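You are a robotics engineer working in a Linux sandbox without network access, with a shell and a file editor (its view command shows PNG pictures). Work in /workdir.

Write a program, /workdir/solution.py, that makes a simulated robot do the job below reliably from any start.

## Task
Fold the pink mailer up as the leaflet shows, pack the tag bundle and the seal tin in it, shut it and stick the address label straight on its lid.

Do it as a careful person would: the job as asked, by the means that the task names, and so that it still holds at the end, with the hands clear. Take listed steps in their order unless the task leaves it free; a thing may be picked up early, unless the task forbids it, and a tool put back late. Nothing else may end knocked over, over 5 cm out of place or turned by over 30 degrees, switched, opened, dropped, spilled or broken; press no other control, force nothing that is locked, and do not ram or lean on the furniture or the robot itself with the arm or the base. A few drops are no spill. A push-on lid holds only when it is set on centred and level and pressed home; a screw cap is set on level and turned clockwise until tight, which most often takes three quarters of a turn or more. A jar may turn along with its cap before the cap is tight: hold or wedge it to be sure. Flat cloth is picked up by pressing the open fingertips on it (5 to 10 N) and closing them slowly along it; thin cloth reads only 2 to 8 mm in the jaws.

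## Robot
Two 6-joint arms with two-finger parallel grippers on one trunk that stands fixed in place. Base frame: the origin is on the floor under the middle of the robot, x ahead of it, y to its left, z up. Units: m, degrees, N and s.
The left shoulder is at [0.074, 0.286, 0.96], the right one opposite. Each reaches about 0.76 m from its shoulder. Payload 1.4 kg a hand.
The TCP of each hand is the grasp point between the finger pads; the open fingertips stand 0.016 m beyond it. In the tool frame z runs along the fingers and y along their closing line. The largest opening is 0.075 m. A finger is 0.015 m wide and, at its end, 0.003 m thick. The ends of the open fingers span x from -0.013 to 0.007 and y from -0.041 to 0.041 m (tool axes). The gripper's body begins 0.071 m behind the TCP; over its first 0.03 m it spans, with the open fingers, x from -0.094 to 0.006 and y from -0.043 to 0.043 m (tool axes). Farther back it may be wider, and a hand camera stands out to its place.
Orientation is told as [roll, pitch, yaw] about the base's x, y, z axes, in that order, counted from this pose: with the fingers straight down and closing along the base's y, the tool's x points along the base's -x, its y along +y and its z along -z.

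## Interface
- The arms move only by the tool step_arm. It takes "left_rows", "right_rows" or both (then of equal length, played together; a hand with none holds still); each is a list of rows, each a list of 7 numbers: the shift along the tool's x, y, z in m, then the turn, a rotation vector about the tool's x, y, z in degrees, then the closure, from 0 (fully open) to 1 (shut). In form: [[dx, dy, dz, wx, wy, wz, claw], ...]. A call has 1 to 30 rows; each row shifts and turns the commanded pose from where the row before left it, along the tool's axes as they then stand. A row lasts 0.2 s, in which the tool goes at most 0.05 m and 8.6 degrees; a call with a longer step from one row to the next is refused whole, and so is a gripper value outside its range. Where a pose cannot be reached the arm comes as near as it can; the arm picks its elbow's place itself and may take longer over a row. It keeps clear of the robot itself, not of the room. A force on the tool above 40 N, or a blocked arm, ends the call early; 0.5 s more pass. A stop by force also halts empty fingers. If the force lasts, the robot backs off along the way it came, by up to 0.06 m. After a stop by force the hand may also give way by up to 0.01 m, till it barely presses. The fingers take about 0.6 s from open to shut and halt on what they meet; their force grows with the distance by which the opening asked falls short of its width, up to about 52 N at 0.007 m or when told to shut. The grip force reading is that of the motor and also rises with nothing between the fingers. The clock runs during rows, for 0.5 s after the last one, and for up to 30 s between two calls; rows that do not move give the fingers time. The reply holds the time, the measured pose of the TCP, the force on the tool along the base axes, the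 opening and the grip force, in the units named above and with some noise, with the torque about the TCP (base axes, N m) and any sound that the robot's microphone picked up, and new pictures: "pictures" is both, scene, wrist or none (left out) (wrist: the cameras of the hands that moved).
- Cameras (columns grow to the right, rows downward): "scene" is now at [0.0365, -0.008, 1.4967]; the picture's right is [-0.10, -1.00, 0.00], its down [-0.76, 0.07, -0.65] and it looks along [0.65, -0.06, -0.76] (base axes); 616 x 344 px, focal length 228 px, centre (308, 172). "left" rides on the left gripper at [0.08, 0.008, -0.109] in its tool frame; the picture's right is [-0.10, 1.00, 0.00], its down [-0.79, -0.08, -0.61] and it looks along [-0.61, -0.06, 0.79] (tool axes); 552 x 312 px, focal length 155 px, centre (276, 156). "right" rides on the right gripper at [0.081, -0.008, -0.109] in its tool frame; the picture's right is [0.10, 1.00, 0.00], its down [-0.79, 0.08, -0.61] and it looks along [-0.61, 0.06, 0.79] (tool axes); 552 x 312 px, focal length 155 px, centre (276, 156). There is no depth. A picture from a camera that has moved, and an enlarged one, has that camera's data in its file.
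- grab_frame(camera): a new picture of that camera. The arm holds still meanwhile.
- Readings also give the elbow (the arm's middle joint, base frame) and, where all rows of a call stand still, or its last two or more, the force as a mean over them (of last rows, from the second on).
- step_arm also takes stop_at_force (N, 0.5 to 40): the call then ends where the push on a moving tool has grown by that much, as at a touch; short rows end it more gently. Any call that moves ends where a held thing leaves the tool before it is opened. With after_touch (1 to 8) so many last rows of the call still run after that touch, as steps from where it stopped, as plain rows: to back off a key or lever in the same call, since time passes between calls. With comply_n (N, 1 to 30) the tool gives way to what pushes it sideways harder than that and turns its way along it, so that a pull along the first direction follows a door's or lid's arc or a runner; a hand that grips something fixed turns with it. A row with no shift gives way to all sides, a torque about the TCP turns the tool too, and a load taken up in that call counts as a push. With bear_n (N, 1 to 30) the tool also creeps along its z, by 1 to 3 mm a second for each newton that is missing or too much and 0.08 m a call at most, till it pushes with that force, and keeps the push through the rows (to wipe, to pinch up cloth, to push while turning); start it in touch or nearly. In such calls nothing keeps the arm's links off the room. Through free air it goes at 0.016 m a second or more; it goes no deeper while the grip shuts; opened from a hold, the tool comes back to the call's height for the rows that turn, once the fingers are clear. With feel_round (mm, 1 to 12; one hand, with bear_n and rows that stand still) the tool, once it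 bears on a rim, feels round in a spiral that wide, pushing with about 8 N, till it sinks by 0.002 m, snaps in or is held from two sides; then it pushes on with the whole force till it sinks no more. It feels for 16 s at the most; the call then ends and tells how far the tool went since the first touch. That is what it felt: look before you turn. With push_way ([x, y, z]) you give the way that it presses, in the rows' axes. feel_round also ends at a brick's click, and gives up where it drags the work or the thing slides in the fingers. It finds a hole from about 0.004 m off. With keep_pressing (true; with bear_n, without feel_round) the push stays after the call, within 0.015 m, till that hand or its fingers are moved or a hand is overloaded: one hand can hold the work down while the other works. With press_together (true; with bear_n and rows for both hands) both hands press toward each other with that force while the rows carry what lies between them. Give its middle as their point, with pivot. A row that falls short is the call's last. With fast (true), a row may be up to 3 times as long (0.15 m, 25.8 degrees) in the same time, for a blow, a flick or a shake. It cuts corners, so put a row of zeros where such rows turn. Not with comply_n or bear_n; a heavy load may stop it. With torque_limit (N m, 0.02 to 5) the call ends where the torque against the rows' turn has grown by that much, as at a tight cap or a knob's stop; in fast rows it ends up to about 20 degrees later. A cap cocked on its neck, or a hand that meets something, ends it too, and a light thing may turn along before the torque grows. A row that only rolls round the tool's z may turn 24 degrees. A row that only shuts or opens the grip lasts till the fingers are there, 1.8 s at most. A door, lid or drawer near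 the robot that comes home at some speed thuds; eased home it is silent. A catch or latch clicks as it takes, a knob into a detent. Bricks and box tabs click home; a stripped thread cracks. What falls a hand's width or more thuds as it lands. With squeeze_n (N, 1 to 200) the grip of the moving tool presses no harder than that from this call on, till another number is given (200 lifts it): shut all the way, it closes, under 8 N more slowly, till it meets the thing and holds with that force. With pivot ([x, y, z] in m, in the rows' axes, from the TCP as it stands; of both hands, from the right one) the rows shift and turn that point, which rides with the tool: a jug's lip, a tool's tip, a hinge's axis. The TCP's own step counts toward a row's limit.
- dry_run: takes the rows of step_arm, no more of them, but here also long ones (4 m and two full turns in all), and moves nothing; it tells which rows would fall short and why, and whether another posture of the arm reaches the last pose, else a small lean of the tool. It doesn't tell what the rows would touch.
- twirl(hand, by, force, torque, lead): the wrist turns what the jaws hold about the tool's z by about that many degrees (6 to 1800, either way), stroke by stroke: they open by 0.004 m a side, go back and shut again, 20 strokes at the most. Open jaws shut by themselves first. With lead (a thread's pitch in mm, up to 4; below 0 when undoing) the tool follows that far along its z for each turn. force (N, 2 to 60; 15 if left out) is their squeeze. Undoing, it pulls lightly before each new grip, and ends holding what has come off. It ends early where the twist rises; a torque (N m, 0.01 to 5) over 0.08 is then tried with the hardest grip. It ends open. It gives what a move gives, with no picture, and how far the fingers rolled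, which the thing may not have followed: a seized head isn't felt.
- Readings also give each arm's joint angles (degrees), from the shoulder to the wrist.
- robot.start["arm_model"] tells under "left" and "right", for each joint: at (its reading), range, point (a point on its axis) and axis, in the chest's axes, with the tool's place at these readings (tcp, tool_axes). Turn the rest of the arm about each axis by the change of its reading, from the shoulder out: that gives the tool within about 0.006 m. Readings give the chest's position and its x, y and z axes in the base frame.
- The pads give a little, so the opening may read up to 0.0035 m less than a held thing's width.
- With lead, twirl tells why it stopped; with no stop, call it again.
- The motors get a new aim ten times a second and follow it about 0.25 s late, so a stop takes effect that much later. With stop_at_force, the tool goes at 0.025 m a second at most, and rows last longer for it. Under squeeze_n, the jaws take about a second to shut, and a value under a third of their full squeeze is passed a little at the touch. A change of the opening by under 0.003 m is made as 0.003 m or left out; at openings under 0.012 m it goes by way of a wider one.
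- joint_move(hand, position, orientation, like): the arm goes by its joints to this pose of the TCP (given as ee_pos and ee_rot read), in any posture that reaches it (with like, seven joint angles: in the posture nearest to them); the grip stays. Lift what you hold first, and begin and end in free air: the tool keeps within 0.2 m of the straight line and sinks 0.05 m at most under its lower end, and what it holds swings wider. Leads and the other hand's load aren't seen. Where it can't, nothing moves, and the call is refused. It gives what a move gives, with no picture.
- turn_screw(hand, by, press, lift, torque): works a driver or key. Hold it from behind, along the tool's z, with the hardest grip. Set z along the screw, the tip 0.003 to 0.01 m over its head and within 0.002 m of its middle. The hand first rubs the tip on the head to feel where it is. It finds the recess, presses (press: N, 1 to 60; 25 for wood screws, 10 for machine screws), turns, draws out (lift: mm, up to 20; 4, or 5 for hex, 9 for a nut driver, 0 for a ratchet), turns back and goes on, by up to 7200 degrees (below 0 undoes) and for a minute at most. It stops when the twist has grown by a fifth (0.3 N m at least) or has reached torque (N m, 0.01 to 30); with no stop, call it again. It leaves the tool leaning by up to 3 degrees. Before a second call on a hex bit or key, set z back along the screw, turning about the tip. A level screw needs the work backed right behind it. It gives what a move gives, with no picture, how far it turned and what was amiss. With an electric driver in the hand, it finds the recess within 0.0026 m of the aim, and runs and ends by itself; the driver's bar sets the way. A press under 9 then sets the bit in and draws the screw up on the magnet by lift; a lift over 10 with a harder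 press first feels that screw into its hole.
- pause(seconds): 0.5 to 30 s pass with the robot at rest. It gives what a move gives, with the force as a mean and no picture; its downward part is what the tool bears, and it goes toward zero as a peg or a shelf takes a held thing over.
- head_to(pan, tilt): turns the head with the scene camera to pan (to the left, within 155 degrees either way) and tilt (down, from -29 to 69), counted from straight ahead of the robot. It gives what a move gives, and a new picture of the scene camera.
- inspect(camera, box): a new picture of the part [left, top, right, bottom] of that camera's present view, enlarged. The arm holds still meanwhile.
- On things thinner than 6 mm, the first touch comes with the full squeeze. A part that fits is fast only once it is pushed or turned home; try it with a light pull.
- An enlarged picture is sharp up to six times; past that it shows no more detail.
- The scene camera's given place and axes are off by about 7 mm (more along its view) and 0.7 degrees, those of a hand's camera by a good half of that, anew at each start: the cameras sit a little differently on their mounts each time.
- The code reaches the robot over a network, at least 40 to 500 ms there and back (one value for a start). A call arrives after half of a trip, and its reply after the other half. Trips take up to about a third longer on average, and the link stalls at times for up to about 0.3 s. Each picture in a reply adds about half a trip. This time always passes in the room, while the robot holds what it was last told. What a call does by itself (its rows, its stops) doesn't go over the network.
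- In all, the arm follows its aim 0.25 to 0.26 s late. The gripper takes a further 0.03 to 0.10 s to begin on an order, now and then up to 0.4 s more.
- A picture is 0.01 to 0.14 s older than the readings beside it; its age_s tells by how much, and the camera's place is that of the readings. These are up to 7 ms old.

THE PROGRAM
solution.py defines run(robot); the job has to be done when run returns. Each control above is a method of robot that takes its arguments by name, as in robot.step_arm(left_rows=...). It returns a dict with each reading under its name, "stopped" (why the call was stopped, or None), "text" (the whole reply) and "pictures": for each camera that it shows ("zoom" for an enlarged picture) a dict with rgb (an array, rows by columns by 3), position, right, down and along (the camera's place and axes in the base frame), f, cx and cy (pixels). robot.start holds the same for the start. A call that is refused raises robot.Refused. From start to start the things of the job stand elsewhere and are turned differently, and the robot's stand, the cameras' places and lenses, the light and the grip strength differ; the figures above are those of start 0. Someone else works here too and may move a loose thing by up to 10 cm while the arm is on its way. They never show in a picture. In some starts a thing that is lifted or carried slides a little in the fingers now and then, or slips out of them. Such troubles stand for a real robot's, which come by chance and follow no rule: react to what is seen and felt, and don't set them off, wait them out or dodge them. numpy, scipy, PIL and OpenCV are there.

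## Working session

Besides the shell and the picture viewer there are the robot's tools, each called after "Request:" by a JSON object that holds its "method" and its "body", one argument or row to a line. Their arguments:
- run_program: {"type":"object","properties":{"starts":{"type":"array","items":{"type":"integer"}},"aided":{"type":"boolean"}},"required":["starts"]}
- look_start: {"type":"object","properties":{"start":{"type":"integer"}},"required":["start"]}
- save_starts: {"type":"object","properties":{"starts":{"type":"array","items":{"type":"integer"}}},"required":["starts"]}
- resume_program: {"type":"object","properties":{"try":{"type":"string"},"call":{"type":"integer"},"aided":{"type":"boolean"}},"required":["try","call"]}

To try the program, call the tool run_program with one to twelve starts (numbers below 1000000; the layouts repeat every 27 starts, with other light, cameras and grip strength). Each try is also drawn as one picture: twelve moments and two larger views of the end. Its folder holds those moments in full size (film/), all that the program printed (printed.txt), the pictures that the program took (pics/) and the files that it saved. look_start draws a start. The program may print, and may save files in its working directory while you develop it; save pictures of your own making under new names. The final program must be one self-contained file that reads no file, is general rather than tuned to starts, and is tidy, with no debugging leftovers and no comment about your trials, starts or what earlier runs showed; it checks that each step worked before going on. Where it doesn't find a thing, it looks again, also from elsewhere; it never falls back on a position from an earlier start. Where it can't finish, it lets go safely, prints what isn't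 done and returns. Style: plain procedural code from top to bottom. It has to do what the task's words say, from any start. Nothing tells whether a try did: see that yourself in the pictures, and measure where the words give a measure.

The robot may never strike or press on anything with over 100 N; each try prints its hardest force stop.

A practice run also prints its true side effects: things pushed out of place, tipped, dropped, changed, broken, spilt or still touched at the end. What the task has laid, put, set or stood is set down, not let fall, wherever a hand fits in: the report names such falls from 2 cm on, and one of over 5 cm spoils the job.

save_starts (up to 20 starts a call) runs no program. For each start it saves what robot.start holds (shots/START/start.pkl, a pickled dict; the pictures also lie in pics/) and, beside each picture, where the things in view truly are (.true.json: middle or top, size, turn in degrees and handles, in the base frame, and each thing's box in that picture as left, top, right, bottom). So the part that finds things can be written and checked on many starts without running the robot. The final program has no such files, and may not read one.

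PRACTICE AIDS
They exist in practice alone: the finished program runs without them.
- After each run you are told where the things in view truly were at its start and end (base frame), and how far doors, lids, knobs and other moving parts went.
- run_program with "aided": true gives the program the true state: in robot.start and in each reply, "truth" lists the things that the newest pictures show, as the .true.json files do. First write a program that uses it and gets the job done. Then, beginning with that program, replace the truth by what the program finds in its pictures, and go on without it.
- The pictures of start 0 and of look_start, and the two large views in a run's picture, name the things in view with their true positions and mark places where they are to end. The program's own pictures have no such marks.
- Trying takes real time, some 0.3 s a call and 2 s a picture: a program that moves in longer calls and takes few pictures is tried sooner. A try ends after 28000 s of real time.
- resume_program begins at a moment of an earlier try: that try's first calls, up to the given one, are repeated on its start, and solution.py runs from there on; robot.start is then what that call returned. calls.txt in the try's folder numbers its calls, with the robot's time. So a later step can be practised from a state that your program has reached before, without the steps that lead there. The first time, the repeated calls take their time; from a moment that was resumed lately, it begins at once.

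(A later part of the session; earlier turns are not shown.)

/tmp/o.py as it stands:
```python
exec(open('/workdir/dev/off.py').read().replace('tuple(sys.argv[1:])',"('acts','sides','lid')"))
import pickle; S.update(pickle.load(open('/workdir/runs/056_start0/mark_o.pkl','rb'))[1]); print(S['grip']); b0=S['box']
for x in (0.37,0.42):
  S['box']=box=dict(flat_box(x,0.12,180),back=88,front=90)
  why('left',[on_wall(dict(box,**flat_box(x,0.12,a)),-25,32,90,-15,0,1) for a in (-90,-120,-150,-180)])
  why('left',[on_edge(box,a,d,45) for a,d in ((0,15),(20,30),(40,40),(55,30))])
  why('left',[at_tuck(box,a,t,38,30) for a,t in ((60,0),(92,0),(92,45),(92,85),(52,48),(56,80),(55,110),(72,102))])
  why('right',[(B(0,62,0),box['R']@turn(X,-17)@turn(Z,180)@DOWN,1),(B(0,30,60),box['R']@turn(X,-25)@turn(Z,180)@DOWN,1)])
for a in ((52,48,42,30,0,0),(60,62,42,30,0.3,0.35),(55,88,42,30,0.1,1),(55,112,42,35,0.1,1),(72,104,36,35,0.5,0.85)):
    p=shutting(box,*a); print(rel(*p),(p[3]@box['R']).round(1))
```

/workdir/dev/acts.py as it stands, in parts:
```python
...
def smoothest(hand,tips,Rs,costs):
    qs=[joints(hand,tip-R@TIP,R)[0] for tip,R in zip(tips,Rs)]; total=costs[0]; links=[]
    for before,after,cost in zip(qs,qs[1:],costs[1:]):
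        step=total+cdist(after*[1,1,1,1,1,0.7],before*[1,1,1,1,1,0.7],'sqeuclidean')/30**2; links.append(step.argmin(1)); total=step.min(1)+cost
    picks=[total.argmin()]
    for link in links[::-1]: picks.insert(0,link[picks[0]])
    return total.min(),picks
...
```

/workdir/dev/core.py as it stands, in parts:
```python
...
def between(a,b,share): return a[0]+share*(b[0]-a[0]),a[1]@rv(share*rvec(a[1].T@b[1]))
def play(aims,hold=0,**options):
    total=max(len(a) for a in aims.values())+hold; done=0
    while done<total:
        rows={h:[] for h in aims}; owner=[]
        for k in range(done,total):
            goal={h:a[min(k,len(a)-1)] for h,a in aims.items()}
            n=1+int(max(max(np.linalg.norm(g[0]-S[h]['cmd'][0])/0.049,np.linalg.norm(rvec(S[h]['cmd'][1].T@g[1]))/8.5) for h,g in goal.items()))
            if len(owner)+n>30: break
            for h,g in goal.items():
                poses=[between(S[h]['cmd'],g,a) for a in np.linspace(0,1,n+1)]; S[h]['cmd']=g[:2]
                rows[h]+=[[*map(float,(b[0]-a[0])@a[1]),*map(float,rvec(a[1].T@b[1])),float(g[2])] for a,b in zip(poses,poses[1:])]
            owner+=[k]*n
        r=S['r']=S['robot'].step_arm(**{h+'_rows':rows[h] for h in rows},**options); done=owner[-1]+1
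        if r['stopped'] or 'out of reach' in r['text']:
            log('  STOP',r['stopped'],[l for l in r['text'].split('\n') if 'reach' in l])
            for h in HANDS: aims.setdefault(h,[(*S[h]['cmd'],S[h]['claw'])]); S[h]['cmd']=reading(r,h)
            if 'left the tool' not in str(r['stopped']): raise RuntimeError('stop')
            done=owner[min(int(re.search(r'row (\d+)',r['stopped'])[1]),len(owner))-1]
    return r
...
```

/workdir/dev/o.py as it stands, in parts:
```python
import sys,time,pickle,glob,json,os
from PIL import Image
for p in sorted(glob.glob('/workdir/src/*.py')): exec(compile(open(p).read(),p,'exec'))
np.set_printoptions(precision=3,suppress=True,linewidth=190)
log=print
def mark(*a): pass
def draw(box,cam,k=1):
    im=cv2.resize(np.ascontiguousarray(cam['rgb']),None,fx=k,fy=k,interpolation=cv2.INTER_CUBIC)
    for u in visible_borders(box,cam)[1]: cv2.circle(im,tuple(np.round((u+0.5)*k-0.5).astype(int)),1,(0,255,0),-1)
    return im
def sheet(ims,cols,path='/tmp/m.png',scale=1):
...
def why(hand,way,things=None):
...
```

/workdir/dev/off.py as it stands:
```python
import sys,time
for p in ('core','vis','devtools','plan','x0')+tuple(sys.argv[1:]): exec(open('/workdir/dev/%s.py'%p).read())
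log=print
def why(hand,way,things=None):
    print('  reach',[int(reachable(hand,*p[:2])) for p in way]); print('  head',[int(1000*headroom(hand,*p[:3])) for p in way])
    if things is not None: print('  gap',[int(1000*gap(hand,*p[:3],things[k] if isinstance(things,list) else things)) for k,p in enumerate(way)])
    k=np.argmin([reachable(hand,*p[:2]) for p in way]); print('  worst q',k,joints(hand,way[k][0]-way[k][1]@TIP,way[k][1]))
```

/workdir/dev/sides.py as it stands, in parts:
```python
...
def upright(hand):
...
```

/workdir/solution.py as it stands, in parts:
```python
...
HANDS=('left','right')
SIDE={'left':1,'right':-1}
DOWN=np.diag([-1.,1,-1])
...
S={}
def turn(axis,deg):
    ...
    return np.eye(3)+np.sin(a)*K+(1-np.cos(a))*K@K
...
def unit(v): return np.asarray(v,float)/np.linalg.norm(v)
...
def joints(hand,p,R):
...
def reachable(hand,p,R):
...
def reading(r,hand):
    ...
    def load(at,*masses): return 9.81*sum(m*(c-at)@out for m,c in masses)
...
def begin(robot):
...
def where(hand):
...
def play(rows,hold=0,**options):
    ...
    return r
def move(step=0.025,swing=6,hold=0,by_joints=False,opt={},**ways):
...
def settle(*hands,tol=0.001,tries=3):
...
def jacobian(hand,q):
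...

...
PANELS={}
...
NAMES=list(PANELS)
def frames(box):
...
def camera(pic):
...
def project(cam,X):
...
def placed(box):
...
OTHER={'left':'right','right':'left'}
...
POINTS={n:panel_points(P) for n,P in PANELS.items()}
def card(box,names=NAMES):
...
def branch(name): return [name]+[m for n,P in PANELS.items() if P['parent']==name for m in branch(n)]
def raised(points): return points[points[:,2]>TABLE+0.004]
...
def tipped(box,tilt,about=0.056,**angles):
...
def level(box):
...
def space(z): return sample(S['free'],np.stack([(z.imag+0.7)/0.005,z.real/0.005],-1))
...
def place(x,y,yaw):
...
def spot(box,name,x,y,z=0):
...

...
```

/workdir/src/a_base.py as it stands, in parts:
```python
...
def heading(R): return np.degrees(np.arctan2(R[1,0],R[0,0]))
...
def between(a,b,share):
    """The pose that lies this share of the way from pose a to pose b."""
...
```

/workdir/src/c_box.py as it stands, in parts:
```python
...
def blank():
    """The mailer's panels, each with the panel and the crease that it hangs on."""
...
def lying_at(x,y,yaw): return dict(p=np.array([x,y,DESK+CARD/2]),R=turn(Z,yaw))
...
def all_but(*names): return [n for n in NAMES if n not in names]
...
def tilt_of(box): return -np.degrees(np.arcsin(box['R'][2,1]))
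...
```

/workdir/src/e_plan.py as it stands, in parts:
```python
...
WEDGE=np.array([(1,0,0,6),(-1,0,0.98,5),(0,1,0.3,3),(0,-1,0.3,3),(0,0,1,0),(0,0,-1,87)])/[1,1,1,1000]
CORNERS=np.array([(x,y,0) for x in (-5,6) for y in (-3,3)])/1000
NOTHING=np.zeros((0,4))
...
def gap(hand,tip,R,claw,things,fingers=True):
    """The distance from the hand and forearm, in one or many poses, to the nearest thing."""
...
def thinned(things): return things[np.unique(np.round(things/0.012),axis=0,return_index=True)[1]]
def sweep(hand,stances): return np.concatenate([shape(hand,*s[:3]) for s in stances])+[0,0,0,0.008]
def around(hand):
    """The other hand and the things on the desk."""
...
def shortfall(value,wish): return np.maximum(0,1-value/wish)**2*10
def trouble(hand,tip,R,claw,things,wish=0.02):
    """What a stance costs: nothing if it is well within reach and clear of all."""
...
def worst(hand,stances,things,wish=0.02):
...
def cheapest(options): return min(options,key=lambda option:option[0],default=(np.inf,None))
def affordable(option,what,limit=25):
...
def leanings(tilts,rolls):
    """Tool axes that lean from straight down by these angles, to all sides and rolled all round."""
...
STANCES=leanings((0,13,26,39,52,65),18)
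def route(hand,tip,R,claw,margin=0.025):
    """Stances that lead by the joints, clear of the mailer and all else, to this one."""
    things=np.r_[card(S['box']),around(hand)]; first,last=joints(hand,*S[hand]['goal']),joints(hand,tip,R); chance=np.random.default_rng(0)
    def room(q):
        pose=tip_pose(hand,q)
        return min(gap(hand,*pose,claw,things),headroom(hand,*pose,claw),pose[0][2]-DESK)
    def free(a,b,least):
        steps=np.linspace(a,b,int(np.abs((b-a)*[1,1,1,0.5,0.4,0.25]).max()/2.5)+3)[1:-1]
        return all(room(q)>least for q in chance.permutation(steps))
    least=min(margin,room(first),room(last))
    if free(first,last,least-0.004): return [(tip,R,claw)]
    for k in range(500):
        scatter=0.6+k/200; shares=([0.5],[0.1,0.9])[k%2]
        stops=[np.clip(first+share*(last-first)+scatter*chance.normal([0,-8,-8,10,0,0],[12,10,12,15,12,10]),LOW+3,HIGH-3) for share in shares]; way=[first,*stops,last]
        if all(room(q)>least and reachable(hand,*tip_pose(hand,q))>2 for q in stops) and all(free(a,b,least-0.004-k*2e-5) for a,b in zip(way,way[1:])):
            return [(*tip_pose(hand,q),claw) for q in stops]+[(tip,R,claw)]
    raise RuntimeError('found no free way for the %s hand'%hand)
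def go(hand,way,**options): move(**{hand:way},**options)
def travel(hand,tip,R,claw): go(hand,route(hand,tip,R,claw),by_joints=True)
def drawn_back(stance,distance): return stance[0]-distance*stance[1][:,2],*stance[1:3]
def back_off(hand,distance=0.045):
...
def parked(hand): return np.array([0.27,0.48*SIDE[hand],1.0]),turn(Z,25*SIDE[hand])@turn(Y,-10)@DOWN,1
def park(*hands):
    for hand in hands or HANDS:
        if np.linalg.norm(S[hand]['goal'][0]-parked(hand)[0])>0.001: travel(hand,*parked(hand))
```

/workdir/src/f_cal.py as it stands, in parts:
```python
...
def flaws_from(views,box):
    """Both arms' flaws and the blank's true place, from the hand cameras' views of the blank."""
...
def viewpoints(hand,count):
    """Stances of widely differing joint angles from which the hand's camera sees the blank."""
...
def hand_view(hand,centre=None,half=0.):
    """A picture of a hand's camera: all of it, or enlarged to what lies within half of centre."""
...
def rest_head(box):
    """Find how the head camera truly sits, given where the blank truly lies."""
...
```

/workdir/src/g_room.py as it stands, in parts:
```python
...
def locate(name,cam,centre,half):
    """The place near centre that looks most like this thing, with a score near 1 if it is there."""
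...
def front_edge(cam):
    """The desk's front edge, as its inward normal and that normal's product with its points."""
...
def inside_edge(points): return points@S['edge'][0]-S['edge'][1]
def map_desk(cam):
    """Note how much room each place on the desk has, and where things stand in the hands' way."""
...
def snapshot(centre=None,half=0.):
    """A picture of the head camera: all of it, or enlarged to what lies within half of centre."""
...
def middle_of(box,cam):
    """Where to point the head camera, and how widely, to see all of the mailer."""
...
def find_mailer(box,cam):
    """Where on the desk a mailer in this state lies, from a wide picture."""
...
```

```bash
cd /workdir; python3 - <<'E'
s=open('src/d_see.py').read()
i=s.index('def estimate(')
s=s[:i]+'''def estimate(guesses,cam,ranges,tilt=0.01):
    """The state of the mailer in a picture. The creases named in ranges are searched throughout."""
    guess=guesses[0]; spreads=[0.02,0.02,5,tilt]+[6 if n in ranges else 0.01 if n in S['locked'] else 1.5 for n in CREASES]; results=[]
    for box in guesses+best_places(guess,cam,0.04,range(-18,19,3))[:1]:
        for step in (6,3):
            for name,(low,high) in ranges.items(): box=scanned(box,cam,name,np.arange(low,high+1,step),guess[name])
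            box=max([box]+best_places(box,cam,0.02,(-6,-3,0,3,6))[:2],key=lambda state:likeness(state,cam))
            box,quality=refined(box,cam,spreads,(8,5,3))
        results.append((-likeness(box,cam),(box,quality)))
    return cheapest(results)[1]
'''
open('src/d_see.py','w').write(s)
s=open('src/b_arm.py').read()
s=s.replace("S.update(robot=robot,reply=robot.start,heard='')","S.update(robot=robot,reply=robot.start,heard='',locked=set(),packed=[],room=NOTHING)")
s=s.replace("flaws=USUAL_FLAWS); take_stock(hand)","flaws=USUAL_FLAWS,grip=None,lens=(camera(robot.start['pictures'][hand]),*reading(hand))); take_stock(hand)")
s=s.replace("def play(aims,hold=0):","def play(aims,hold=0,**options):").replace("for hand in rows}); done","for hand in rows},**options); done")
s=s.replace("def move(step=0.025,swing=6,hold=0,by_joints=False,**ways):","def move(ways,step=0.025,swing=6,hold=0,by_joints=False,**options):").replace("Take each named hand","Take each hand").replace("    play(aims,hold)\n","    play(aims,hold,**options)\n")
open('src/b_arm.py','w').write(s)
s=open('src/e_plan.py').read()
s=s.replace("move(**{hand:way},**options)","move({hand:way},**options)")
s=s.replace("def travel(hand,tip,R,claw): go(hand,route(hand,tip,R,claw),by_joints=True)","def travel(hand,stance,margin=0.025): go(hand,route(hand,*stance[:3],margin),by_joints=True)").replace("claw,margin=0.025):\n    \"\"\"Stances","claw,margin):\n    \"\"\"Stances").replace("travel(hand,*parked(hand))","travel(hand,parked(hand))")
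open('src/e_plan.py','w').write(s)
E
cat > src/h_acts.py <<'E'
#= Looking, and trying until it is done
def look(*moved,others=(),tilt=0.01):
    """Fit the mailer to a new picture. The creases named may have any angle."""
    for _ in range(2):
        guess=S['box']; loose=[n for n in CREASES if n not in S['locked'] and (guess[n]>12 or n.endswith(('ear','wing')))]
        ranges={n:(max(-20,guess[n]-15),guess[n]+15) for n in loose if n not in moved}|{n:(-10,125) for n in moved}
        cam=snapshot(*middle_of(guess,S['head'])); S['box'],quality=estimate([guess,*others],cam,ranges,tilt)
        log_look(cam,[guess,*others],ranges,tilt,quality)
        if quality['share']>0.45 or not all(map(is_parked,HANDS)): return
        S['box']=find_mailer(guess,snapshot())
    S['box']=estimate([S['box']],snapshot(*middle_of(S['box'],S['head'])),ranges,tilt)[0]
def is_parked(hand): return np.linalg.norm(S[hand]['goal'][0]-parked(hand)[0])<0.001
def let_go():
    """Take both hands off whatever they touch, and park them."""
    for hand in sorted(HANDS,key=lambda hand:S[hand]['grip'] is not None):
        if is_parked(hand): continue
        take_stock(hand)
        for _ in range(3):
            try:
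                if S[hand]['grip'] or opening(hand)>0.003: go(hand,(None,None,closure(opening(hand)+0.018)),hold=3)
                S[hand]['grip']=None; tip,R=S[hand]['goal']; ways=[tip+0.05*unit(lift*Z-R[:,2]) for lift in (0,0.7,2)]
                go(hand,(cheapest([(trouble(hand,end,R,1,around(hand)),end) for end in ways])[1],R,None)); park(hand); break
            except RuntimeError as snag: print(snag)
def insist(what,done,action,*arguments,moved=(),tries=4):
    """Act, step back and look, until it is done."""
    for _ in range(tries):
        if done(): return
        log('==',what)
        try: action(*arguments); park()
        except RuntimeError as snag: print('While trying to %s, %s.'%(what,snag)); log('SNAG',snag); let_go()
        look(*moved)
    if not done(): raise RuntimeError('could not '+what)
#= Holding the mailer
def fingertips(claw):
    half=CORNERS/[1,2,1]; apart=Y*(0.0015+0.0375*(1-claw))
    return np.r_[half+apart,half-apart]
def best_stance(hand,tips,axes,claw,things,extra=0):
    fine=reachable(hand,tips,axes)>2; tips,axes,extra=tips[fine],axes[fine],np.broadcast_to(extra,fine.shape)[fine]
    if not fine.any(): return np.inf,None
    cost=trouble(hand,tips,axes,claw,thinned(things),0.022)+shortfall(reachable(hand,tips-0.04*axes[:,:,2],axes),6)+extra+1+axes[:,2,2]; k=cost.argmin()
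    return cost[k],(tips[k],axes[k],claw)
def plan_press(hand,points,things,tilts=(0,18,32,45)):
    """The shut fingertips set on one of these points."""
    axes=leanings(tilts,8); lowest=(CORNERS@axes[:,2].T).min(0)[:,None]*Z
    return cheapest([best_stance(hand,point-lowest,axes,1,things,rank/5) for rank,point in enumerate(points)])
def plan_hold(hand,spots,things):
    """The fingertips set on the flat card; wide apart if there is room, so that it cannot turn."""
    box=S['box']; axes=np.array([turn(Z,a)@turn(Y,lean)@DOWN for a in range(0,360,15) for lean in range(-45,46,15)])
    lowest=(fingertips(0.3)@axes[:,2].T).min(0)[:,None]*Z; span=np.abs(axes[:,:,1]@box['R'])*26; points=[spot(box,'base',x,y,0.75) for x,y in spots]
    cost,shut=plan_press(hand,points,things)
    return cheapest([(cost+6,shut)]+[best_stance(hand,points[k]-lowest,axes,0.3,things,k/5+99*((abs(y)+span[:,1]>48)|(abs(x)+span[:,0]>198))) for k,(x,y) in enumerate(spots)])
def hover(hand,stance,height=0.008):
    above=(stance[0]+height*Z,*stance[1:3]); travel(hand,drawn_back(above,0.035)); go(hand,above); settle(hand,2)
def hold(hand,stance,force=15,height=0.008):
    hover(hand,stance,height); go(hand,[(*stance,-Z*force*k/3) for k in range(4)],step=0.008)
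    log_lag(hand,'hold')
def plan_prop(hand,xs,angle,things):
    """Open jaws with one fingertip on the base and the other against the back wall."""
    box=dict(S['box'],back=angle); normal=frames(box)['back'][0][:,2]; line=STANCES[:,:,1]@box['R']; line*=np.sign(line[:,2:]); options=[]
    fine=(line[:,2]>0.34)&(line[:,2]<0.6)&(line[:,1]>0.6); axes,line=STANCES[fine],line[fine]@box['R'].T; backward=box['R'][:,1]
    for rank,x in enumerate(xs):
        tips=spot(box,'base',x,0,0.75)-(fingertips(0)@axes[:,2].T).min(0)[:,None]*Z
        tips+=((spot(box,'back',0,56,0.75)-tips)@normal-(normal@axes@fingertips(0).T).min(1))[:,None]*backward/(backward@normal)
        beyond=np.abs((tips+0.039*line-box['p'])@box['R'][:,0])>0.072
        options.append(best_stance(hand,tips,axes,0,things,rank/5+99*beyond+shortfall(gap(hand,tips,axes,0,card(box,branch('lid'))),0.012)))
    return cheapest(options)
def narrowed(stance,claw):
    """A stance of open jaws, closed so that the lower finger stays where it is."""
    tip,R=stance[:2]
    return tip-R[:,1]*np.sign(R[2,1])*0.0375*claw,R,claw
def on_wall(box,grip,claw=1,slope=None):
    """The jaws across the top of the front wall; grip is (x, sideways lean, roll)."""
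    x,lean,roll=grip
    return spot(box,'front',x,-88),box['R']@turn(X,90-(slope or box['front']))@turn(Y,lean)@turn(Z,roll)@DOWN,claw
def wall_entry(grip):
    stance=on_wall(S['box'],grip,0.4,max(S['box']['front'],70))
    return [drawn_back(stance,0.05),stance]
def plan_grip(hand,xs,states,things,leans=(15,25,35,45)):
    """A grip on the front wall that can follow the mailer through these states."""
    near=np.r_[raised(card(S['box'],all_but('front'))),S['room']]; things=thinned(things); options=[]
    for rank,x in enumerate(xs):
        for grip in [(x,-SIDE[hand]*lean,roll) for lean in leans for roll in (0,180)]:
            cost=worst(hand,wall_entry(grip),near,0.01)+worst(hand,[on_wall(state,grip) for state in states],things,0.022)
            options.append((cost+rank/5+abs(grip[1])/60,grip))
    return cheapest(options)
def grip_wall(hand,grip):
    above,astride=wall_entry(grip); travel(hand,above); go(hand,astride); settle(hand)
    S[hand]['grip']=grip; go(hand,(None,None,1),hold=2); log('grip',hand,grip,'opening',opening(hand))
def carry(hand,states,force=0):
    """Take the mailer by its front wall through these states, bearing down with force."""
    go(hand,[(*on_wall(state,S[hand]['grip']),-force*Z) for state in states],step=0.012,swing=4,hold=1); S['box']=dict(states[-1])
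def release_wall(hand):
    go(hand,(None,None,1)); go(hand,(None,None,0.3),hold=2); S[hand]['grip']=None; back_off(hand,0.055)
#= Bending a crease with a fingertip
def springs_back_to(angle): return max(0,0.6*(angle-12))
def crease_moment(name,rest,angle):
    """About the moment in N m that bends a crease from rest to this angle."""
    return np.ptp(PANELS[name]['outline']@PANELS[name]['axis'])*np.clip((angle-rest)/(12+rest/1.5),0,1)
def standoff(point,axes,normal,balls):
    """How far from a panel the fingertip is when it touches, and how much sooner the wedge does."""
    faces=WEDGE[:,:3]@np.swapaxes(axes,-1,-2); rate=(faces@normal+1e-9)[...,None]; crossing=(WEDGE[:,3:]-faces@(balls[:,:3]-point).T)/rate
    leave=np.where(rate>0,crossing,np.inf).min(-2); hit=leave>np.where(rate<0,crossing,-np.inf).max(-2); own=(normal@axes@CORNERS.T).max(-1)
    return own+CARD/2,np.maximum(0,np.where(hit,leave,0).max(-1)-own)
def off_panel(tip,normal): return np.maximum(tip-0.012*normal,[-1,-1,DESK+0.008])
def smoothest(hand,stations):
    """One stance from each station, so that the sum of costs and joint travel is least."""
    angles=[joints(hand,tips,axes)*[1,1,1,1,1,0.7] for tips,axes,*_ in stations]; total=stations[0][2]; links_back=[]
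    for before,after,station in zip(angles,angles[1:],stations[1:]):
        step=total+cdist(after,before,'sqeuclidean')/30**2; links_back.append(step.argmin(1)); total=step.min(1)+station[2]
    picks=[total.argmin()]
    for link in links_back[::-1]: picks.insert(0,link[picks[0]])
    return total.min(),picks
def plan_push(hand,spots,states,moments,leave_at,side=1,things=NOTHING):
    """A fingertip's way that pushes one of the spots through these states of the mailer."""
    still=[n for n in NAMES if np.allclose(card(states[0],[n]),card(states[-1],[n]))]; moving=[card(state,all_but(*still)) for state in states]
    things=thinned(np.r_[raised(card(states[0],still)),S['room'],things]); options=[]
    for rank,(name,x,y) in enumerate(spots):
        stations=[]
        for k,(state,own) in enumerate(zip(states,moving)):
            point,normal=spot(state,name,x,y),side*frames(state)[name][0][:,2]; axes=STANCES[reachable(hand,point,STANCES)>1]
            if not len(axes): break
            near,sooner=standoff(point,axes,normal,own); tips=point-normal*(near+sooner)[:,None]
            cost=trouble(hand,tips,axes,1,things)+shortfall(gap(hand,tips,axes,1,own,False),0.02)+(sooner/0.007)**2+shortfall(tips[:,2]-DESK,0.006)+1-axes[:,:,2]@unit([0.3,-0.4*SIDE[hand],-1])
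            if k in (0,leave_at): cost+=trouble(hand,off_panel(tips,normal)-0.045*axes[:,:,2],axes,1,np.r_[things,own],0.012)
            stations.append((tips,axes,cost,normal,point))
        else:
            cost,picks=smoothest(hand,stations); options.append((cost/len(states)+rank/8,[(s[0][i],s[1][i],*s[3:]) for s,i in zip(stations,picks)]))
    cost,line=cheapest(options)
    if line is None: raise RuntimeError('the %s hand cannot reach the %s'%(hand,spots[0][0]))
    lever=np.linalg.norm(line[1][3]-line[0][3])/np.linalg.norm(line[1][2]-line[0][2]); way=[(tip,R,1,normal*moment/lever) for (tip,R,normal,_),moment in zip(line,moments)]
    def away(tip,R,normal,_): return [drawn_back((off_panel(tip,normal),R,1),far) for far in (0,0.045)]
    easing=[(*way[k][:3],way[k][3]*max(0,k-leave_at-1)/(len(way)-leave_at)/2) for k in range(len(way)-2,leave_at-1,-1)]
    return cost,dict(enter=away(*line[0])[::-1],way=way,leave=easing+away(*line[leave_at]),swept=raised(np.concatenate(moving)))
def plan_fold(hand,box,name,spots,top,things=NOTHING):
    angles=np.linspace(box[name],top,max(3,int((top-box[name])/18)+2)); leave_at=max(0,np.sum(angles<springs_back_to(top)-5)-1)
    return plan_push(hand,spots,[dict(box,**{name:a}) for a in angles],[crease_moment(name,box[name],a) for a in angles],leave_at,1,things)
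def taken_by(hand,plan): return np.r_[sweep(hand,plan['way']+plan['leave']),plan['swept'],S['room']]
def enter(hand,plan):
    travel(hand,plan['enter'][0]); go(hand,plan['enter'][1]); settle(hand)
def lean_in(hand,most=4):
    """Push harder, by at most so many newtons, while the fingertip stays behind its aim."""
    push=S[hand]['push']; give=np.radians(np.sum((unit(push)@jacobian(hand,S[hand]['q']))**2/STIFFNESS)); more=0
    for _ in range(3):
        behind=lag(hand)@unit(push)
        if behind<0.002 or more>=most: break
        more=min(most,more+behind/give); go(hand,(None,None,None,push+more*unit(push)),hold=1)
def bend(hand,plan):
    go(hand,plan['way'],step=0.012,hold=1); lean_in(hand); wait(5); log_lag(hand,'bend'); log_peek(); go(hand,plan['leave'],step=0.015)
def follow(hand,way,most):
    """Go through the stances two at a time, pushing toward where the fingertip should be."""
    more=np.zeros(3)
    for k in range(0,len(way),2):
        go(hand,[(*stance[:3],stance[3]+more) for stance in way[k:k+2]],step=0.01); J=jacobian(hand,S[hand]['q'])
        more=more+0.7*np.linalg.solve(np.radians(J/STIFFNESS@J.T)+0.002*np.eye(3),lag(hand)); more*=min(1,most/np.linalg.norm(more))
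E
cat > src/i_fold.py <<'E'
#= Getting ready
def survey():
    """Find the feeder, the desk's edge and the free room."""
    cam=S['head']=snapshot(); rough=locate('label',cam,(0.55,-0.2),0.3)
    S['label']=locate('label',snapshot(rough['p'],0.13),rough['p'],0.02); S['edge']=front_edge(cam); map_desk(cam)
    log_survey(cam)
    if S['label']['score']<0.9: raise RuntimeError('cannot see the label')
def get_ready():
    """Clear the view, find the mailer, and learn the flaws of arms and cameras on it."""
    S['box']=dict(lying_at(0.45,0.1,-90),**dict.fromkeys(CREASES,0)); S['head flaw']=(np.zeros(6),Z); park()
    S['reply']=S['robot'].head_to(pan=0,tilt=58); S['head']=snapshot(); S['box']=find_mailer(S['box'],S['head']); survey()
    for _ in range(3):
        rest_head(S['box']); before=S['box']; views=[]
        for hand in HANDS:
            for stance in viewpoints(hand,10): travel(hand,stance,0.05); wait(0.5); views.append(hand_view(hand))
            park(hand)
        look()
        if np.linalg.norm(S['box']['p']-before['p'])>0.004: continue
        flaws,S['box'],count=flaws_from(views,before); log_flaws(views,before,flaws,count)
        if count>=6 and rest_head(S['box']): break
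    else: raise RuntimeError('could not measure the arms against the mailer')
    for hand in HANDS: S[hand]['flaws']=flaws[hand]
    survey(); look()
#= Sliding the flat blank
def planar(points): return points[...,0]+1j*points[...,1]
def shoves():
    """Pushes on the blank's rim, each with the pole that it turns the blank about, and how far."""
    solid=planar(np.concatenate(list(POINTS.values()))); point,outward=planar(BORDER),planar(OUTWARD)
    free=np.abs((point+0.016*outward)[:,None]-solid).min(1)>0.0148; centre=solid.mean(); radius=np.abs(solid-centre).mean()
    choices=np.broadcast_arrays(point[free][1::3,None,None],outward[free][1::3,None,None],np.radians([-16,0,16])[:,None],np.array([0.007,0.014,0.026,0.045,0.07,0.1]))
    point,outward,slant,length=(a.ravel() for a in choices); force=-outward*np.exp(1j*slant)
    spin=(np.conj(point-centre)*force).imag/radius**2+1e-6; pole=centre+1j*force/spin
    return point,outward,pole,np.sign(spin)*length/np.abs(point-pole)
def misplacement(place,facing,goal,rim):
    """How far the blank is from its goal, about 1 being near enough, and how tight it lies."""
    tight=np.maximum(0,0.025-space(place[...,None]+facing[...,None]*rim)).max(-1); off=(place-goal[0])/goal[1]
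    return np.sqrt((off.imag/0.007)**2+(off.real/0.025)**2+(np.angle(facing/goal[1])/0.07)**2)+tight*200,tight
def edge_station():
    """Where the blank's front wall juts over the desk's edge and its sides lie free."""
    inward=planar(S['edge'][0]); places=inward*(S['edge'][1]+0.068+1j*np.arange(0.11,0.26,0.01))
    tight=np.maximum(0,0.035-space(places[:,None]-1j*inward*planar(BORDER))).max(1)
    return places[np.argmin(tight*5+np.abs(places.imag-0.13))],-1j*inward
def off_station():
    box=S['box']
    return misplacement(planar(box['p']),planar(box['R'][:,0]),edge_station(),planar(BORDER))
def nudge():
    """Push the blank once by its rim, looking two pushes ahead."""
    box=S['box']; place,facing=planar(box['p']),planar(box['R'][:,0]); goal=edge_station(); now,tight=off_station()
    point,outward,pole,angle=shoves(); rim=np.unique(point)[::2]; spin=np.exp(1j*angle); shift=pole*(1-spin)
    places,facings=place+facing*shift,facing*spin; after,tighter=misplacement(places,facings,goal,rim)
    first=np.argsort(after+1000*np.maximum(0,tighter-max(tight,0.01)))[:200]; onward=places[first,None]+facings[first,None]*shift,facings[first,None]*spin
    second=np.argsort(misplacement(*onward,goal,rim[:1])[0],1)[:,:40]; later=misplacement(*(np.take_along_axis(a,second,1) for a in onward),goal,rim)[0].min(1)
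    axes=leanings((0,22,42),6); lowest=(CORNERS@axes[:,2].T).min(0)[:,None]*Z; room=thinned(S['room']); options=[]
    for i,cost in sorted(zip(first,np.minimum(after[first],0.75*later+0.25*after[first]+0.3)),key=lambda pair:pair[1]):
        if cost>cheapest(options)[0]: break
        line=place+facing*np.r_[point[i]+0.014*outward[i],pole[i]+(point[i]+0.004*outward[i]-pole[i])*np.exp(1j*angle[i]*np.linspace(0,1,5))]
        tips=np.c_[line.real,line.imag,np.full(6,DESK)]
        if space(line).min()<0.012 or inside_edge(tips).min()<0.012: continue
        for hand in HANDS:
            costs=np.max([trouble(hand,tip-lowest,axes,1,room) for tip in (tips[0],tips[0]+0.04*Z,tips[-1])],0)/2+1-axes[:,2,2]**2; k=costs.argmin()
            if costs[k]<4: options.append((cost+costs[k],(hand,i,tips-lowest[k],axes[k])))
    hand,i,tips,R=affordable(cheapest(options),'push the blank',np.inf if options else 0)
    log('nudge',hand,'now %.1f'%now,np.round(point[i]*1000),'to',np.round(places[i]*1000),np.degrees(np.angle(facings[i])).round())
    travel(hand,(tips[0]+0.04*Z,R,1)); go(hand,(tips[0]+0.006*Z,R,1)); settle(hand)
    go(hand,[(tips[0],R,1,-2*Z),(tips[0],R,1,-3*Z)]+[(b,R,1,2*unit(b-a)-3*Z) for a,b in zip(tips,tips[1:])],step=0.012,hold=1)
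    log_lag(hand,'nudge')
    end=tips[-1]-0.006*unit(tips[-1]-tips[-2]); box.update(lying_at(places[i].real,places[i].imag,np.degrees(np.angle(facings[i]))))
    go(hand,[(end,R,1,-Z),(end+0.04*Z,R,1)])
#= Raising the back and the front wall
def seesaw(flat,stance,inside):
    """Press the jutting front wall down until the lid has risen; returns the tilted blank."""
    depth=0.009; hover('right',stance,0.006)
    for _ in range(4):
        go('right',(stance[0]-depth*Z,stance[1],1,-1.5*Z),step=0.003,hold=2); cam=snapshot(*middle_of(flat,S['head']))
        tilt=max(range(40),key=lambda tilt:likeness(tipped(flat,-tilt,-inside),cam))
        log('seesaw',depth,tilt); log_lag('right','seesaw'); log_picture(cam,'seesaw',tipped(flat,-tilt,-inside))
        if tilt>=17: return tipped(flat,-tilt,-inside)
        depth+=min(0.005,(21-tilt)*0.0006)
    raise RuntimeError('the blank did not tilt over the edge')
def raise_back():
    """Tilt the blank over the desk's edge, get a finger under the lid and bend the back wall up."""
    insist("slide the blank to the desk's edge",lambda:off_station()[0]<1.3,nudge,tries=14)
    flat=S['box']; inside=inside_edge(flat['p']); spots=[('lid',x,y) for y in (165,145) for x in (-70,-85)]; options=[]
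    for top in (112,100,90):
        cost,plan=plan_fold('left',dict(flat,back=36),'back',spots,top)
        more,stance=plan_hold('right',[(50,-25),(70,-25),(70,-40),(110,-25),(130,0)],taken_by('left',plan))
        options.append((cost+more+(112-top)/5,(plan,stance)))
        if cost+more<8: break
    plan,holding=affordable(cheapest(options),'bend the back wall up',40)
    things=np.r_[sweep('left',plan['enter']+plan['way'][:1]),raised(card(tipped(flat,-21,-inside))),S['room']]
    pressing=affordable(plan_press('right',[spot(flat,'base',x,-103,0.75) for x in (35,55,-35)],things,(0,18,32,45,55)),'tilt the blank',40)
    S['box']=seesaw(flat,pressing,inside); enter('left',plan); log_peek()
    go('right',(pressing[0]+0.008*Z,pressing[1],1),step=0.004); S['box']=tipped(flat,-16,-inside); back_off('right')
    S['box']=dict(flat,back=36); hold('right',holding,height=0.03); bend('left',plan); S['box']['back']=55; back_off('right')
def station(x,y,yaw,ideal_reach=0.12):
    """The mailer at a place near (x, y) that leaves it on the desk and clear of other things."""
    states=[dict(S['box'],**lying_at(max(x+dx,S['edge'][1]+0.07),y+dy,yaw)) for dx in (0,-0.015,-0.03) for dy in np.arange(-0.02,ideal_reach,0.01)]
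    def cost(state):
        balls=card(state); low=balls[balls[:,2]<BOARD_TOP+0.005]
        return max(0,0.03-space(planar(low)).min(),0.02-(cdist(balls[:,:3],S['room'][:,:3])-S['room'][:,3]).min())*5+np.hypot(*(state['p'][:2]-[x,y]))
    return min(states,key=cost)
def home(): return station(0.39,0.13,-80)
def tip_onto_lid():
    flat=S['box']; top=flat['back']-8; states=[flat]+[tipped(flat,tilt,back=top) for tilt in np.linspace(0,top,5)[1:]]
    plan=affordable(plan_push('left',[('lid',x,y) for y in (190,160) for x in (-40,0)],states,[0,0.03,0.03,0.03,0.25],4,-1),'tip the mailer')
    enter('left',plan); go('left',plan['way']+plan['leave'],step=0.015); S['box']=states[-1]; park()
    look('back',others=[flat]+[tipped(flat,top+more,back=top+more) for more in (-8,8)],tilt=5)
def raise_front():
    """Tip the mailer onto its lid, pinch the front wall, and keep that upright while setting it down."""
    if tilt_of(S['box'])<20: tip_onto_lid()
    now=S['box']; flat=level(now); options=[]
    if tilt_of(now)<20: S['box']=flat; raise RuntimeError('the mailer did not stay tipped')
    S['box']=flat; goal=home(); S['box']=now
    _,y,z=(spot(now,'front',0,-113.3)-flat['p'])@flat['R']*1000; tilt=np.arcsin(np.clip((z-57)/112,0,1))
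    def over(box,grip,y,z,claw): return spot(box,'base',grip[0],y,z),box['R']@turn(Y,grip[1])@turn(Z,grip[2])@DOWN,claw
    path=[dict(flat,**dict(zip('pR',between((flat['p'],flat['R']),(goal['p'],goal['R']),share)))) for share in (0.2,0.6,0.9,1)]
    for grip in [(x,lean,roll) for x in (45,-45) for lean in (0,15,30,45) for roll in (0,180)]:
        way=[over(flat,grip,y+13,z+25,0.3),over(flat,grip,y+13,z-28,0.3),over(flat,grip,y+13,z-28,1)]
        way+=[over(box,grip,56-112*np.cos(t),112*np.sin(t)+29,1) for box,t in zip(path,np.linspace(tilt,0,4))]+[over(goal,grip,-56,29,0.3),over(goal,grip,-62,85,0.3)]
        options.append((worst('right',way,around('right'))+grip[1]/60+(grip[0]<0)/2,(grip,way)))
    grip,way=affordable(cheapest(options),'pinch the front wall')
    travel('right',way[0]); go('right',way[1]); settle('right'); S['right']['grip']=grip; go('right',way[2],hold=2); log('opening',opening('right')); log_peek()
    go('right',way[3:7],step=0.012,hold=20); log_peek(); go('right',way[7],hold=2); S['right']['grip']=None; go('right',way[8]); S['box']=dict(goal,front=48)
def overbend_back():
    """Bend the back wall far over, so that it stays nearly upright."""
    box=S['box']; spots=[('back',-70,102),('lid',-60,135)]
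    plan=plan_fold('left',box,'back',spots,166)[1]; holding=affordable(plan_hold('right',[(130,0),(150,0),(170,0)],np.r_[taken_by('left',plan),raised(card(box))]),'hold the mailer')
    plan=affordable(plan_fold('left',box,'back',spots,166,sweep('right',[holding])),'bend the back wall over')
    hold('right',holding); enter('left',plan); bend('left',plan); box['back']=83; back_off('right')
#= The ears
def fold_back_ear(hand):
    box=S['box']; s=-SIDE[hand]; name=hand+' back ear'; other=OTHER[hand]; held=dict(box,back=80); spots=[(name,s*120,75)]
    things=np.r_[taken_by(hand,plan_fold(hand,held,name,spots,135)[1]),raised(card(held,all_but('back',*branch('lid'))))]
    prop=affordable(plan_prop(other,[-s*10,-s*30,-s*50],80,things),'prop the back wall')
    plan=affordable(plan_fold(hand,held,name,spots,135,sweep(other,[prop])),'fold the '+name)
    hold(other,narrowed(prop,0.35),14); go(other,[(*narrowed(prop,claw),-14*Z) for claw in np.linspace(0.35,0,5)[1:]]); S['box']=held
    enter(hand,plan); bend(hand,plan); held[name]=80; park(hand)
    go(other,(*narrowed(prop,0.35),-5*Z)); back_off(other); held['back']=box['back']
def fold_front_ear(hand):
    box=S['box']; s=-SIDE[hand]; name=hand+' front ear'; other=OTHER[hand]; held=dict(box,front=80); spots=[(name,s*120,-85)]
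    things=np.r_[taken_by(hand,plan_fold(hand,held,name,spots,128)[1]),raised(card(box,branch('back')))]
    grip=affordable(plan_grip(other,[s*20,-s*25,-s*40],[held,dict(box,front=90)],things),'hold the front wall')
    plan=affordable(plan_fold(hand,held,name,spots,128,sweep(other,[on_wall(held,grip)])),'fold the '+name)
    grip_wall(other,grip); carry(other,[held],12); enter(hand,plan); bend(hand,plan); S['box'][name]=80; park(hand)
    release_wall(other); S['box']['front']=max(box['front'],55)
#= The side walls
def direction(angle): return np.array([np.cos(np.radians(angle)),np.sin(np.radians(angle))])
def straddle(box,s,upper,lean,width,push,y=-5):
    """Jaws across side s, given by the upper or inner fingertip's (x, z) and their width in mm."""
    middle=upper+direction(-lean)*width/2
    return spot(box,'base',s*middle[0],y,middle[1]),box['R']@turn(Y,s*lean)@turn(X,22)@turn(Z,90)@DOWN,closure(width/1000),box['R']@[s*push[0],0,push[1]]
def raising(box,s,k):
    """The k-th of seven stances that lift a side from underneath."""
    angle,out,width=((14,38,0),(26,38,0),(40,38,0),(52,36,0),(64,30,30),(77,24,45),(90,20,45))[k]; normal=direction(angle+90)
    return straddle(box,s,[85.8,0]+direction(angle)*(63+out)-normal*3,55,width,normal*1.9,np.interp(angle,[14,52],[-30,-5]))
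def rolling(box,s):
    """One finger stays outside the wall while the other rolls the lining over the ears."""
    way=[]
    for angle in (115,140,165,190):
        normal=direction(angle+90); way.append(straddle(box,s,[85.8,58.7]+direction(angle)*24-normal,55,45,np.minimum(normal*6,[-2,9])))
    return way
def locking(box,s):
    """Crease the rim, take the lining down inside, and pinch and rock it until its tabs click."""
    stations=[(53,53,20,(-2,-14)),(35,36,34,(0,-5)),(15,31,44,(0,-2)),(-4,28,48,(0,-1)),(-4,14,49,(0,0)),(-4,0,50,(0,0)),(3,7,50,(0,0)),(8,7,50,(0,0)),(8,0,50,(0,-2)),(0,0,50,(0,-2))]; way=[]
    for lean,ajar,depth,push in stations:
        upper=[80.4,59]-depth*direction(90-ajar); way.append(straddle(box,s,upper,lean,max(5,(87-upper[0])/direction(lean)[0])+8*(lean>50),push))
    return way
def lifted(box,first):
    """The mailer held up for a finger to get under a side: only its front, while it is limp."""
    return tipped(box,22,front=68) if first else dict(box,p=box['p']+0.04*Z)
def side_ways(hand,start,end):
    """The mailer's states and the hand's stances, from under the side to half way up."""
    s=-SIDE[hand]; states=[dict(end,**dict(zip('pR',between((start['p'],start['R']),(end['p'],end['R']),share)))) for share in (0,0.1,0.4,0.7,1)]
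    way=[raising(state,s,k) for k,state in enumerate(states)]; tip,R=way[0][:2]
    return states,[(tip+start['R']@[s*x,0,z],R,1) for x,z in ((0.032,0.03),(0.032,-0.012),(0,-0.012),(0,0))],way
def close_side(hand):
    s=-SIDE[hand]; other=OTHER[hand]; first=not S['locked']; room=thinned(S['room']); options=[]
    for y,yaw in [(y,yaw) for y in (0.15,0.17,0.2,0.23) for yaw in (-90,-82,-98)]:
        end=dict(station(0.385,y,yaw),front=90); cost=worst(hand,[raising(end,s,5),raising(end,s,6)]+rolling(end,s)+locking(end,s),room)+abs(yaw+90)/20+abs(y-0.15)*20
        for aside,up in [(aside,up) for aside in (0,0.04,0.08) for up in (0,0.04,0.08)[:1 if first else 3]]:
            start=dict(end,p=end['p']+[0,-SIDE[hand]*aside,up]); _,entry,way=side_ways(hand,start,end)
            options.append((cost+worst(hand,entry+way,room)+10*(aside+up),(start,end)))
    start,end=affordable(cheapest(options),'close the %s side'%hand); states,entry,way=side_ways(hand,start,end); high=lifted(start,first)
    log('station',start['p'],end['p'],heading(end['R']))
    things=np.r_[sweep(hand,way[-1:]+rolling(end,s)+locking(end,s)),S['room']]
    grip=affordable(plan_grip(other,[-s*25,-s*40],[high]+states,things),'hold the front wall'); grip_wall(other,grip); box=S['box']
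    if first: carry(other,[dict(box,front=80),dict(start,front=80),tipped(start,12,front=68),high])
    else: carry(other,[dict(box,p=box['p']+0.02*Z),high])
    log_peek(); travel(hand,entry[0]); go(hand,entry[1:],step=0.012); carry(other,states[:1],6*first)
    move({hand:way,other:[(*on_wall(state,grip),-6*Z*(state['p'][2]<DESK+0.002)) for state in states]},step=0.012); carry(other,[dict(end,front=90.5)],14)
    log_peek(); follow(hand,[raising(end,s,5),raising(end,s,6)]+rolling(end,s),3); way=locking(end,s); S['heard']=''
    go(hand,way[0],step=0.008,hold=12); log_peek(); go(hand,way[1:4],step=0.008,hold=1); log_peek(); go(hand,way[4:6],step=0.002,hold=3)
    for _ in range(2):
        go(hand,way[6:8],hold=2); go(hand,way[8],hold=3); go(hand,way[9],hold=2)
        if 'click' in S['heard']: break
    log('heard',S['heard']); log_peek(); go(hand,(None,None,0.65),hold=3); back_off(hand,0.07)
    S['box'].update({hand+part:90 for part in (' wall',' rim',' lining',' front ear',' back ear')})
    if 'click' in S['heard']: S['box'].update(front=89,back=88); S['locked']|={'front','back'}|{hand+part for part in (' wall',' rim',' lining',' front ear',' back ear')}
    park(hand); release_wall(other)
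def fold_up():
    def bent(name,least): return lambda:S['box'][name]>least
    step('ready',get_ready)
    step('back',insist,'raise the back wall',bent('back',33),raise_back,moved=['back'])
    step('front',insist,'raise the front wall',bent('front',30),raise_front,moved=['front','back'])
    step('over',insist,'stand the back wall up',bent('back',73),overbend_back,moved=['back'])
    for hand in ('right','left'): step('b'+hand,insist,'fold the %s back ear'%hand,bent(hand+' back ear',58),fold_back_ear,hand,moved=[hand+' back ear'])
    for hand in ('right','left'): step('f'+hand,insist,'fold the %s front ear'%hand,bent(hand+' front ear',58),fold_front_ear,hand,moved=['front',hand+' front ear'])
    for hand in HANDS: step('s'+hand,insist,'close the %s side'%hand,lambda:hand+' wall' in S['locked'],close_side,hand,tries=1)
E
cat > dev/hooks.py <<'E'
import pickle,base64,time,os,traceback,sys
from PIL import Image
np.set_printoptions(precision=3,suppress=True,linewidth=190)
DEV=dict(n=0,pic=0,skip=None,stop=None,truth=[],t=time.time())
def log(*a):
    with open('log.txt','a') as f: print('[%d]'%DEV['n'],*a,file=f)
def log_if(c,*a):
    if c: log(*a)
class Counted:
    def __init__(s,robot): s._r=robot; s.start=robot.start; s.Refused=robot.Refused
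    def __getattr__(s,name):
        def call(**kw):
            r=getattr(s._r,name)(**kw); DEV['n']+=1
            if isinstance(r,dict):
                if 'truth' in r and r.get('pictures'): DEV['truth']=r['truth']
                for l in r['text'].split('\n'):
                    if 'heard' in l: log('  SOUND',l)
                if r.get('stopped'): log('  stopped:',r['stopped'][:90])
            return r
        return call
SHORT={n:''.join(w[0] for w in n.split()).upper() if ' ' in n else n for n in CREASES}; SHORT.update({'left wing':'LG','right wing':'RG'})
TN={'front':'front wall','back':'back wall','lid':'lid','tuck':'tuck flap'}
for w in HANDS: TN.update({w+' front ear':w+' front ear',w+' back ear':w+' back ear',w+' wall':w+' outer wall',w+' rim':w+' wall top',w+' lining':w+' inner wall',w+' wing':w+' lid wing'})
def true_parts(): return {t['name'].replace('pink mailer ',''):t for t in DEV['truth']}
def true_text(box=None):
    T=true_parts(); s=''
    if 'pink mailer' in T: m=T['pink mailer']; s+='T(%d %d %d %d t%d) '%(*[round(1000*v) for v in m['centre']],m['yaw'],m['tilt'])
    for n in CREASES:
        t=T[TN[n]]['now'] if TN[n] in T else None; e=box[n] if box else None
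        if (n in S['locked'] and box) or max(abs(t or 0),abs(e or 0))<3: continue
        s+=' %s %s'%(SHORT[n],'?' if t is None else '%.0f'%t)+('' if e is None or (t is not None and abs(e-t)<3.5) else '/%.0f'%e)
    return s
def save(im,tag):
    DEV['pic']+=1; Image.fromarray(np.ascontiguousarray(im)).save('v%03d_%03d_%s.jpg'%(DEV['n'],DEV['pic'],tag),quality=88)
def light(cam): return {k:cam[k] for k in ('p','R','f','centre','rgb')}
def log_picture(cam,tag,box=None):
    im=np.array(cam['rgb'])
    if box:
        for u in visible_borders(box,cam)[1][::2]: cv2.circle(im,tuple(np.round(u).astype(int)),1,(0,255,0),-1)
    save(im,tag)
    if tag!='look': log('   ',tag,true_text())
def log_look(cam,guesses,ranges,tilt,quality):
    b=S['box']; log('  look (%d %d %d t%d) %.2f'%(*(b['p'][:2]*1000).round(),round(heading(b['R'])),round(tilt_of(b)),quality['share']),true_text(b)); log_picture(cam,'look',b)
    pickle.dump(dict(cam=light(cam),guesses=guesses,ranges=ranges,tilt=tilt,locked=set(S['locked']),truth=DEV['truth'],box=b),open('look%03d.pkl'%DEV['n'],'wb'))
def log_peek(tag='peek'):
    if DEV.get('peek',1): log_picture(snapshot(S['box']['p']+0.05*Z,0.15),tag)
def log_lag(hand,tag): log('    %s %s lag'%(tag,hand),(lag(hand)@S['box']['R']*1000).round().astype(int),'push %.1f'%np.linalg.norm(S[hand]['push']))
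def log_survey(cam):
    T=true_parts(); L=S['label']; t=T.get('address label'); log('survey label',L['p'][:2],round(heading(L['R'])),'%.2f'%L['score'],t and (t['centre'][:2],t['yaw']),'edge',S['edge'][0][1].round(3),S['edge'][1].round(3))
    if S['left']['flaws'] is not USUAL_FLAWS:
        im=np.array(cam['rgb']); z=snapshot(placed(L,np.array([0,-0.08,-0.04])),0.16); pickle.dump(dict(cam=light(cam),zoom=light(z),truth=DEV['truth'],box=S['box'],label=L),open('survey.pkl','wb'))
        for u in project(cam,S['room'][:,:3]): cv2.circle(im,tuple(np.round(u).astype(int)),1,(255,0,0),-1)
        cv2.line(im,*[tuple(project(cam,S['edge'][0]*S['edge'][1]+np.cross(Z,S['edge'][0])*y+Z*DESK).astype(int)) for y in (-0.3,0.4)],(0,255,255)); save(im,'room')
def log_flaws(views,before,flaws,count):
    log('flaws',count,flaws['left'][10:13]*1000,flaws['right'][10:13]*1000); pickle.dump(dict(views=[dict(v,cam=light(v['cam'])) for v in views],box=before),open('views.pkl','wb'))
def step(tag,action,*a,**k):
    if DEV['skip']:
        if DEV['skip']!=tag: return
        DEV['skip']=None
    st={k:v for k,v in S.items() if k not in('robot','reply')}; st['reply']={k:v for k,v in S['reply'].items() if k not in ('pictures','truth')}
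    pickle.dump((DEV['n'],tag,st),open('mark_%s.pkl'%tag,'wb')); log('#### %s  t=%.0f real=%.0f'%(tag,S['reply'].get('t',0),time.time()-DEV['t']))
    if DEV['stop']==tag: raise KeyboardInterrupt
    action(*a,**k)
def run(robot):
    robot=Counted(robot)
    if 'BLOB' in globals():
        import zlib
        DEV['n'],DEV['skip'],st=pickle.loads(zlib.decompress(base64.b64decode(BLOB))); S.update(st,robot=robot); S['head']['rgb']=np.zeros((344,616,3),'u1')
    else: begin(robot)
    try: globals().get('experiment',globals().get('do_job',fold_up))(); log('FINISHED real=%.0f'%(time.time()-DEV['t']))
    except KeyboardInterrupt: log('HALT')
    except Exception: log('FAILED',traceback.format_exc()[-700:])
E
cat > dev/b.py <<'E'
import sys,base64,pickle,glob,zlib,numpy as np
src=''.join(open(p).read() for p in sorted(glob.glob('/workdir/src/*.py')))+open('/workdir/dev/hooks.py').read()
for a in sys.argv[1:]:
    if a.endswith('.pkl'):
        n,tag,st=pickle.load(open(a,'rb')); print('resume at call',n); st['head']={k:st['head'][k] for k in ('p','R','f','centre')}
        for h in ('left','right'): st[h]['lens'][0]['rgb']=st[h]['lens'][0]['rgb']*0
        src+='BLOB=%r\n'%base64.b64encode(zlib.compress(pickle.dumps((n,tag,st))))
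    elif a.endswith('.py'): src+=open(a).read()
    else: k,v=a.split('='); src+='DEV[%r]=%r\n'%(k,int(v) if v.isdigit() else v)
open('/workdir/solution.py','w').write(src); compile(src,'solution.py','exec')
E
cat >> dev/o.py <<'E'
def log_if(*a): pass
def restore(f):
    n,tag,st=pickle.load(open(f,'rb')); S.update(st)
E
python3 dev/b.py stop=front; python3 -c "import pyflakes" 2>&1; cat dev/mont.py
```

```text
Traceback (most recent call last):
  File "<string>", line 1, in <module>
    import pyflakes
ModuleNotFoundError: No module named 'pyflakes'
import sys
from PIL import Image, ImageDraw
def mont(files,out,cols=2,scale=1.0):
    ims=[Image.open(f).convert('RGB') for f in files]
    w=max(i.width for i in ims); h=max(i.height for i in ims)
    w=int(w*scale);h=int(h*scale)
    rows=(len(ims)+cols-1)//cols
    M=Image.new('RGB',(w*cols,h*rows))
    for k,(i,f) in enumerate(zip(ims,files)):
        i=i.resize((int(i.width*scale),int(i.height*scale)),Image.LANCZOS)
        d=ImageDraw.Draw(i); t=f.split('/')[-1][:-4]; d.rectangle([0,0,6*len(t)+4,11],fill='black'); d.text((2,0),t,fill='yellow')
        M.paste(i,((k%cols)*w,(k//cols)*h))
    M.save(out)
if __name__=='__main__':
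    mont(sys.argv[3:],'/tmp/m.png',int(sys.argv[1]),float(sys.argv[2]))
```

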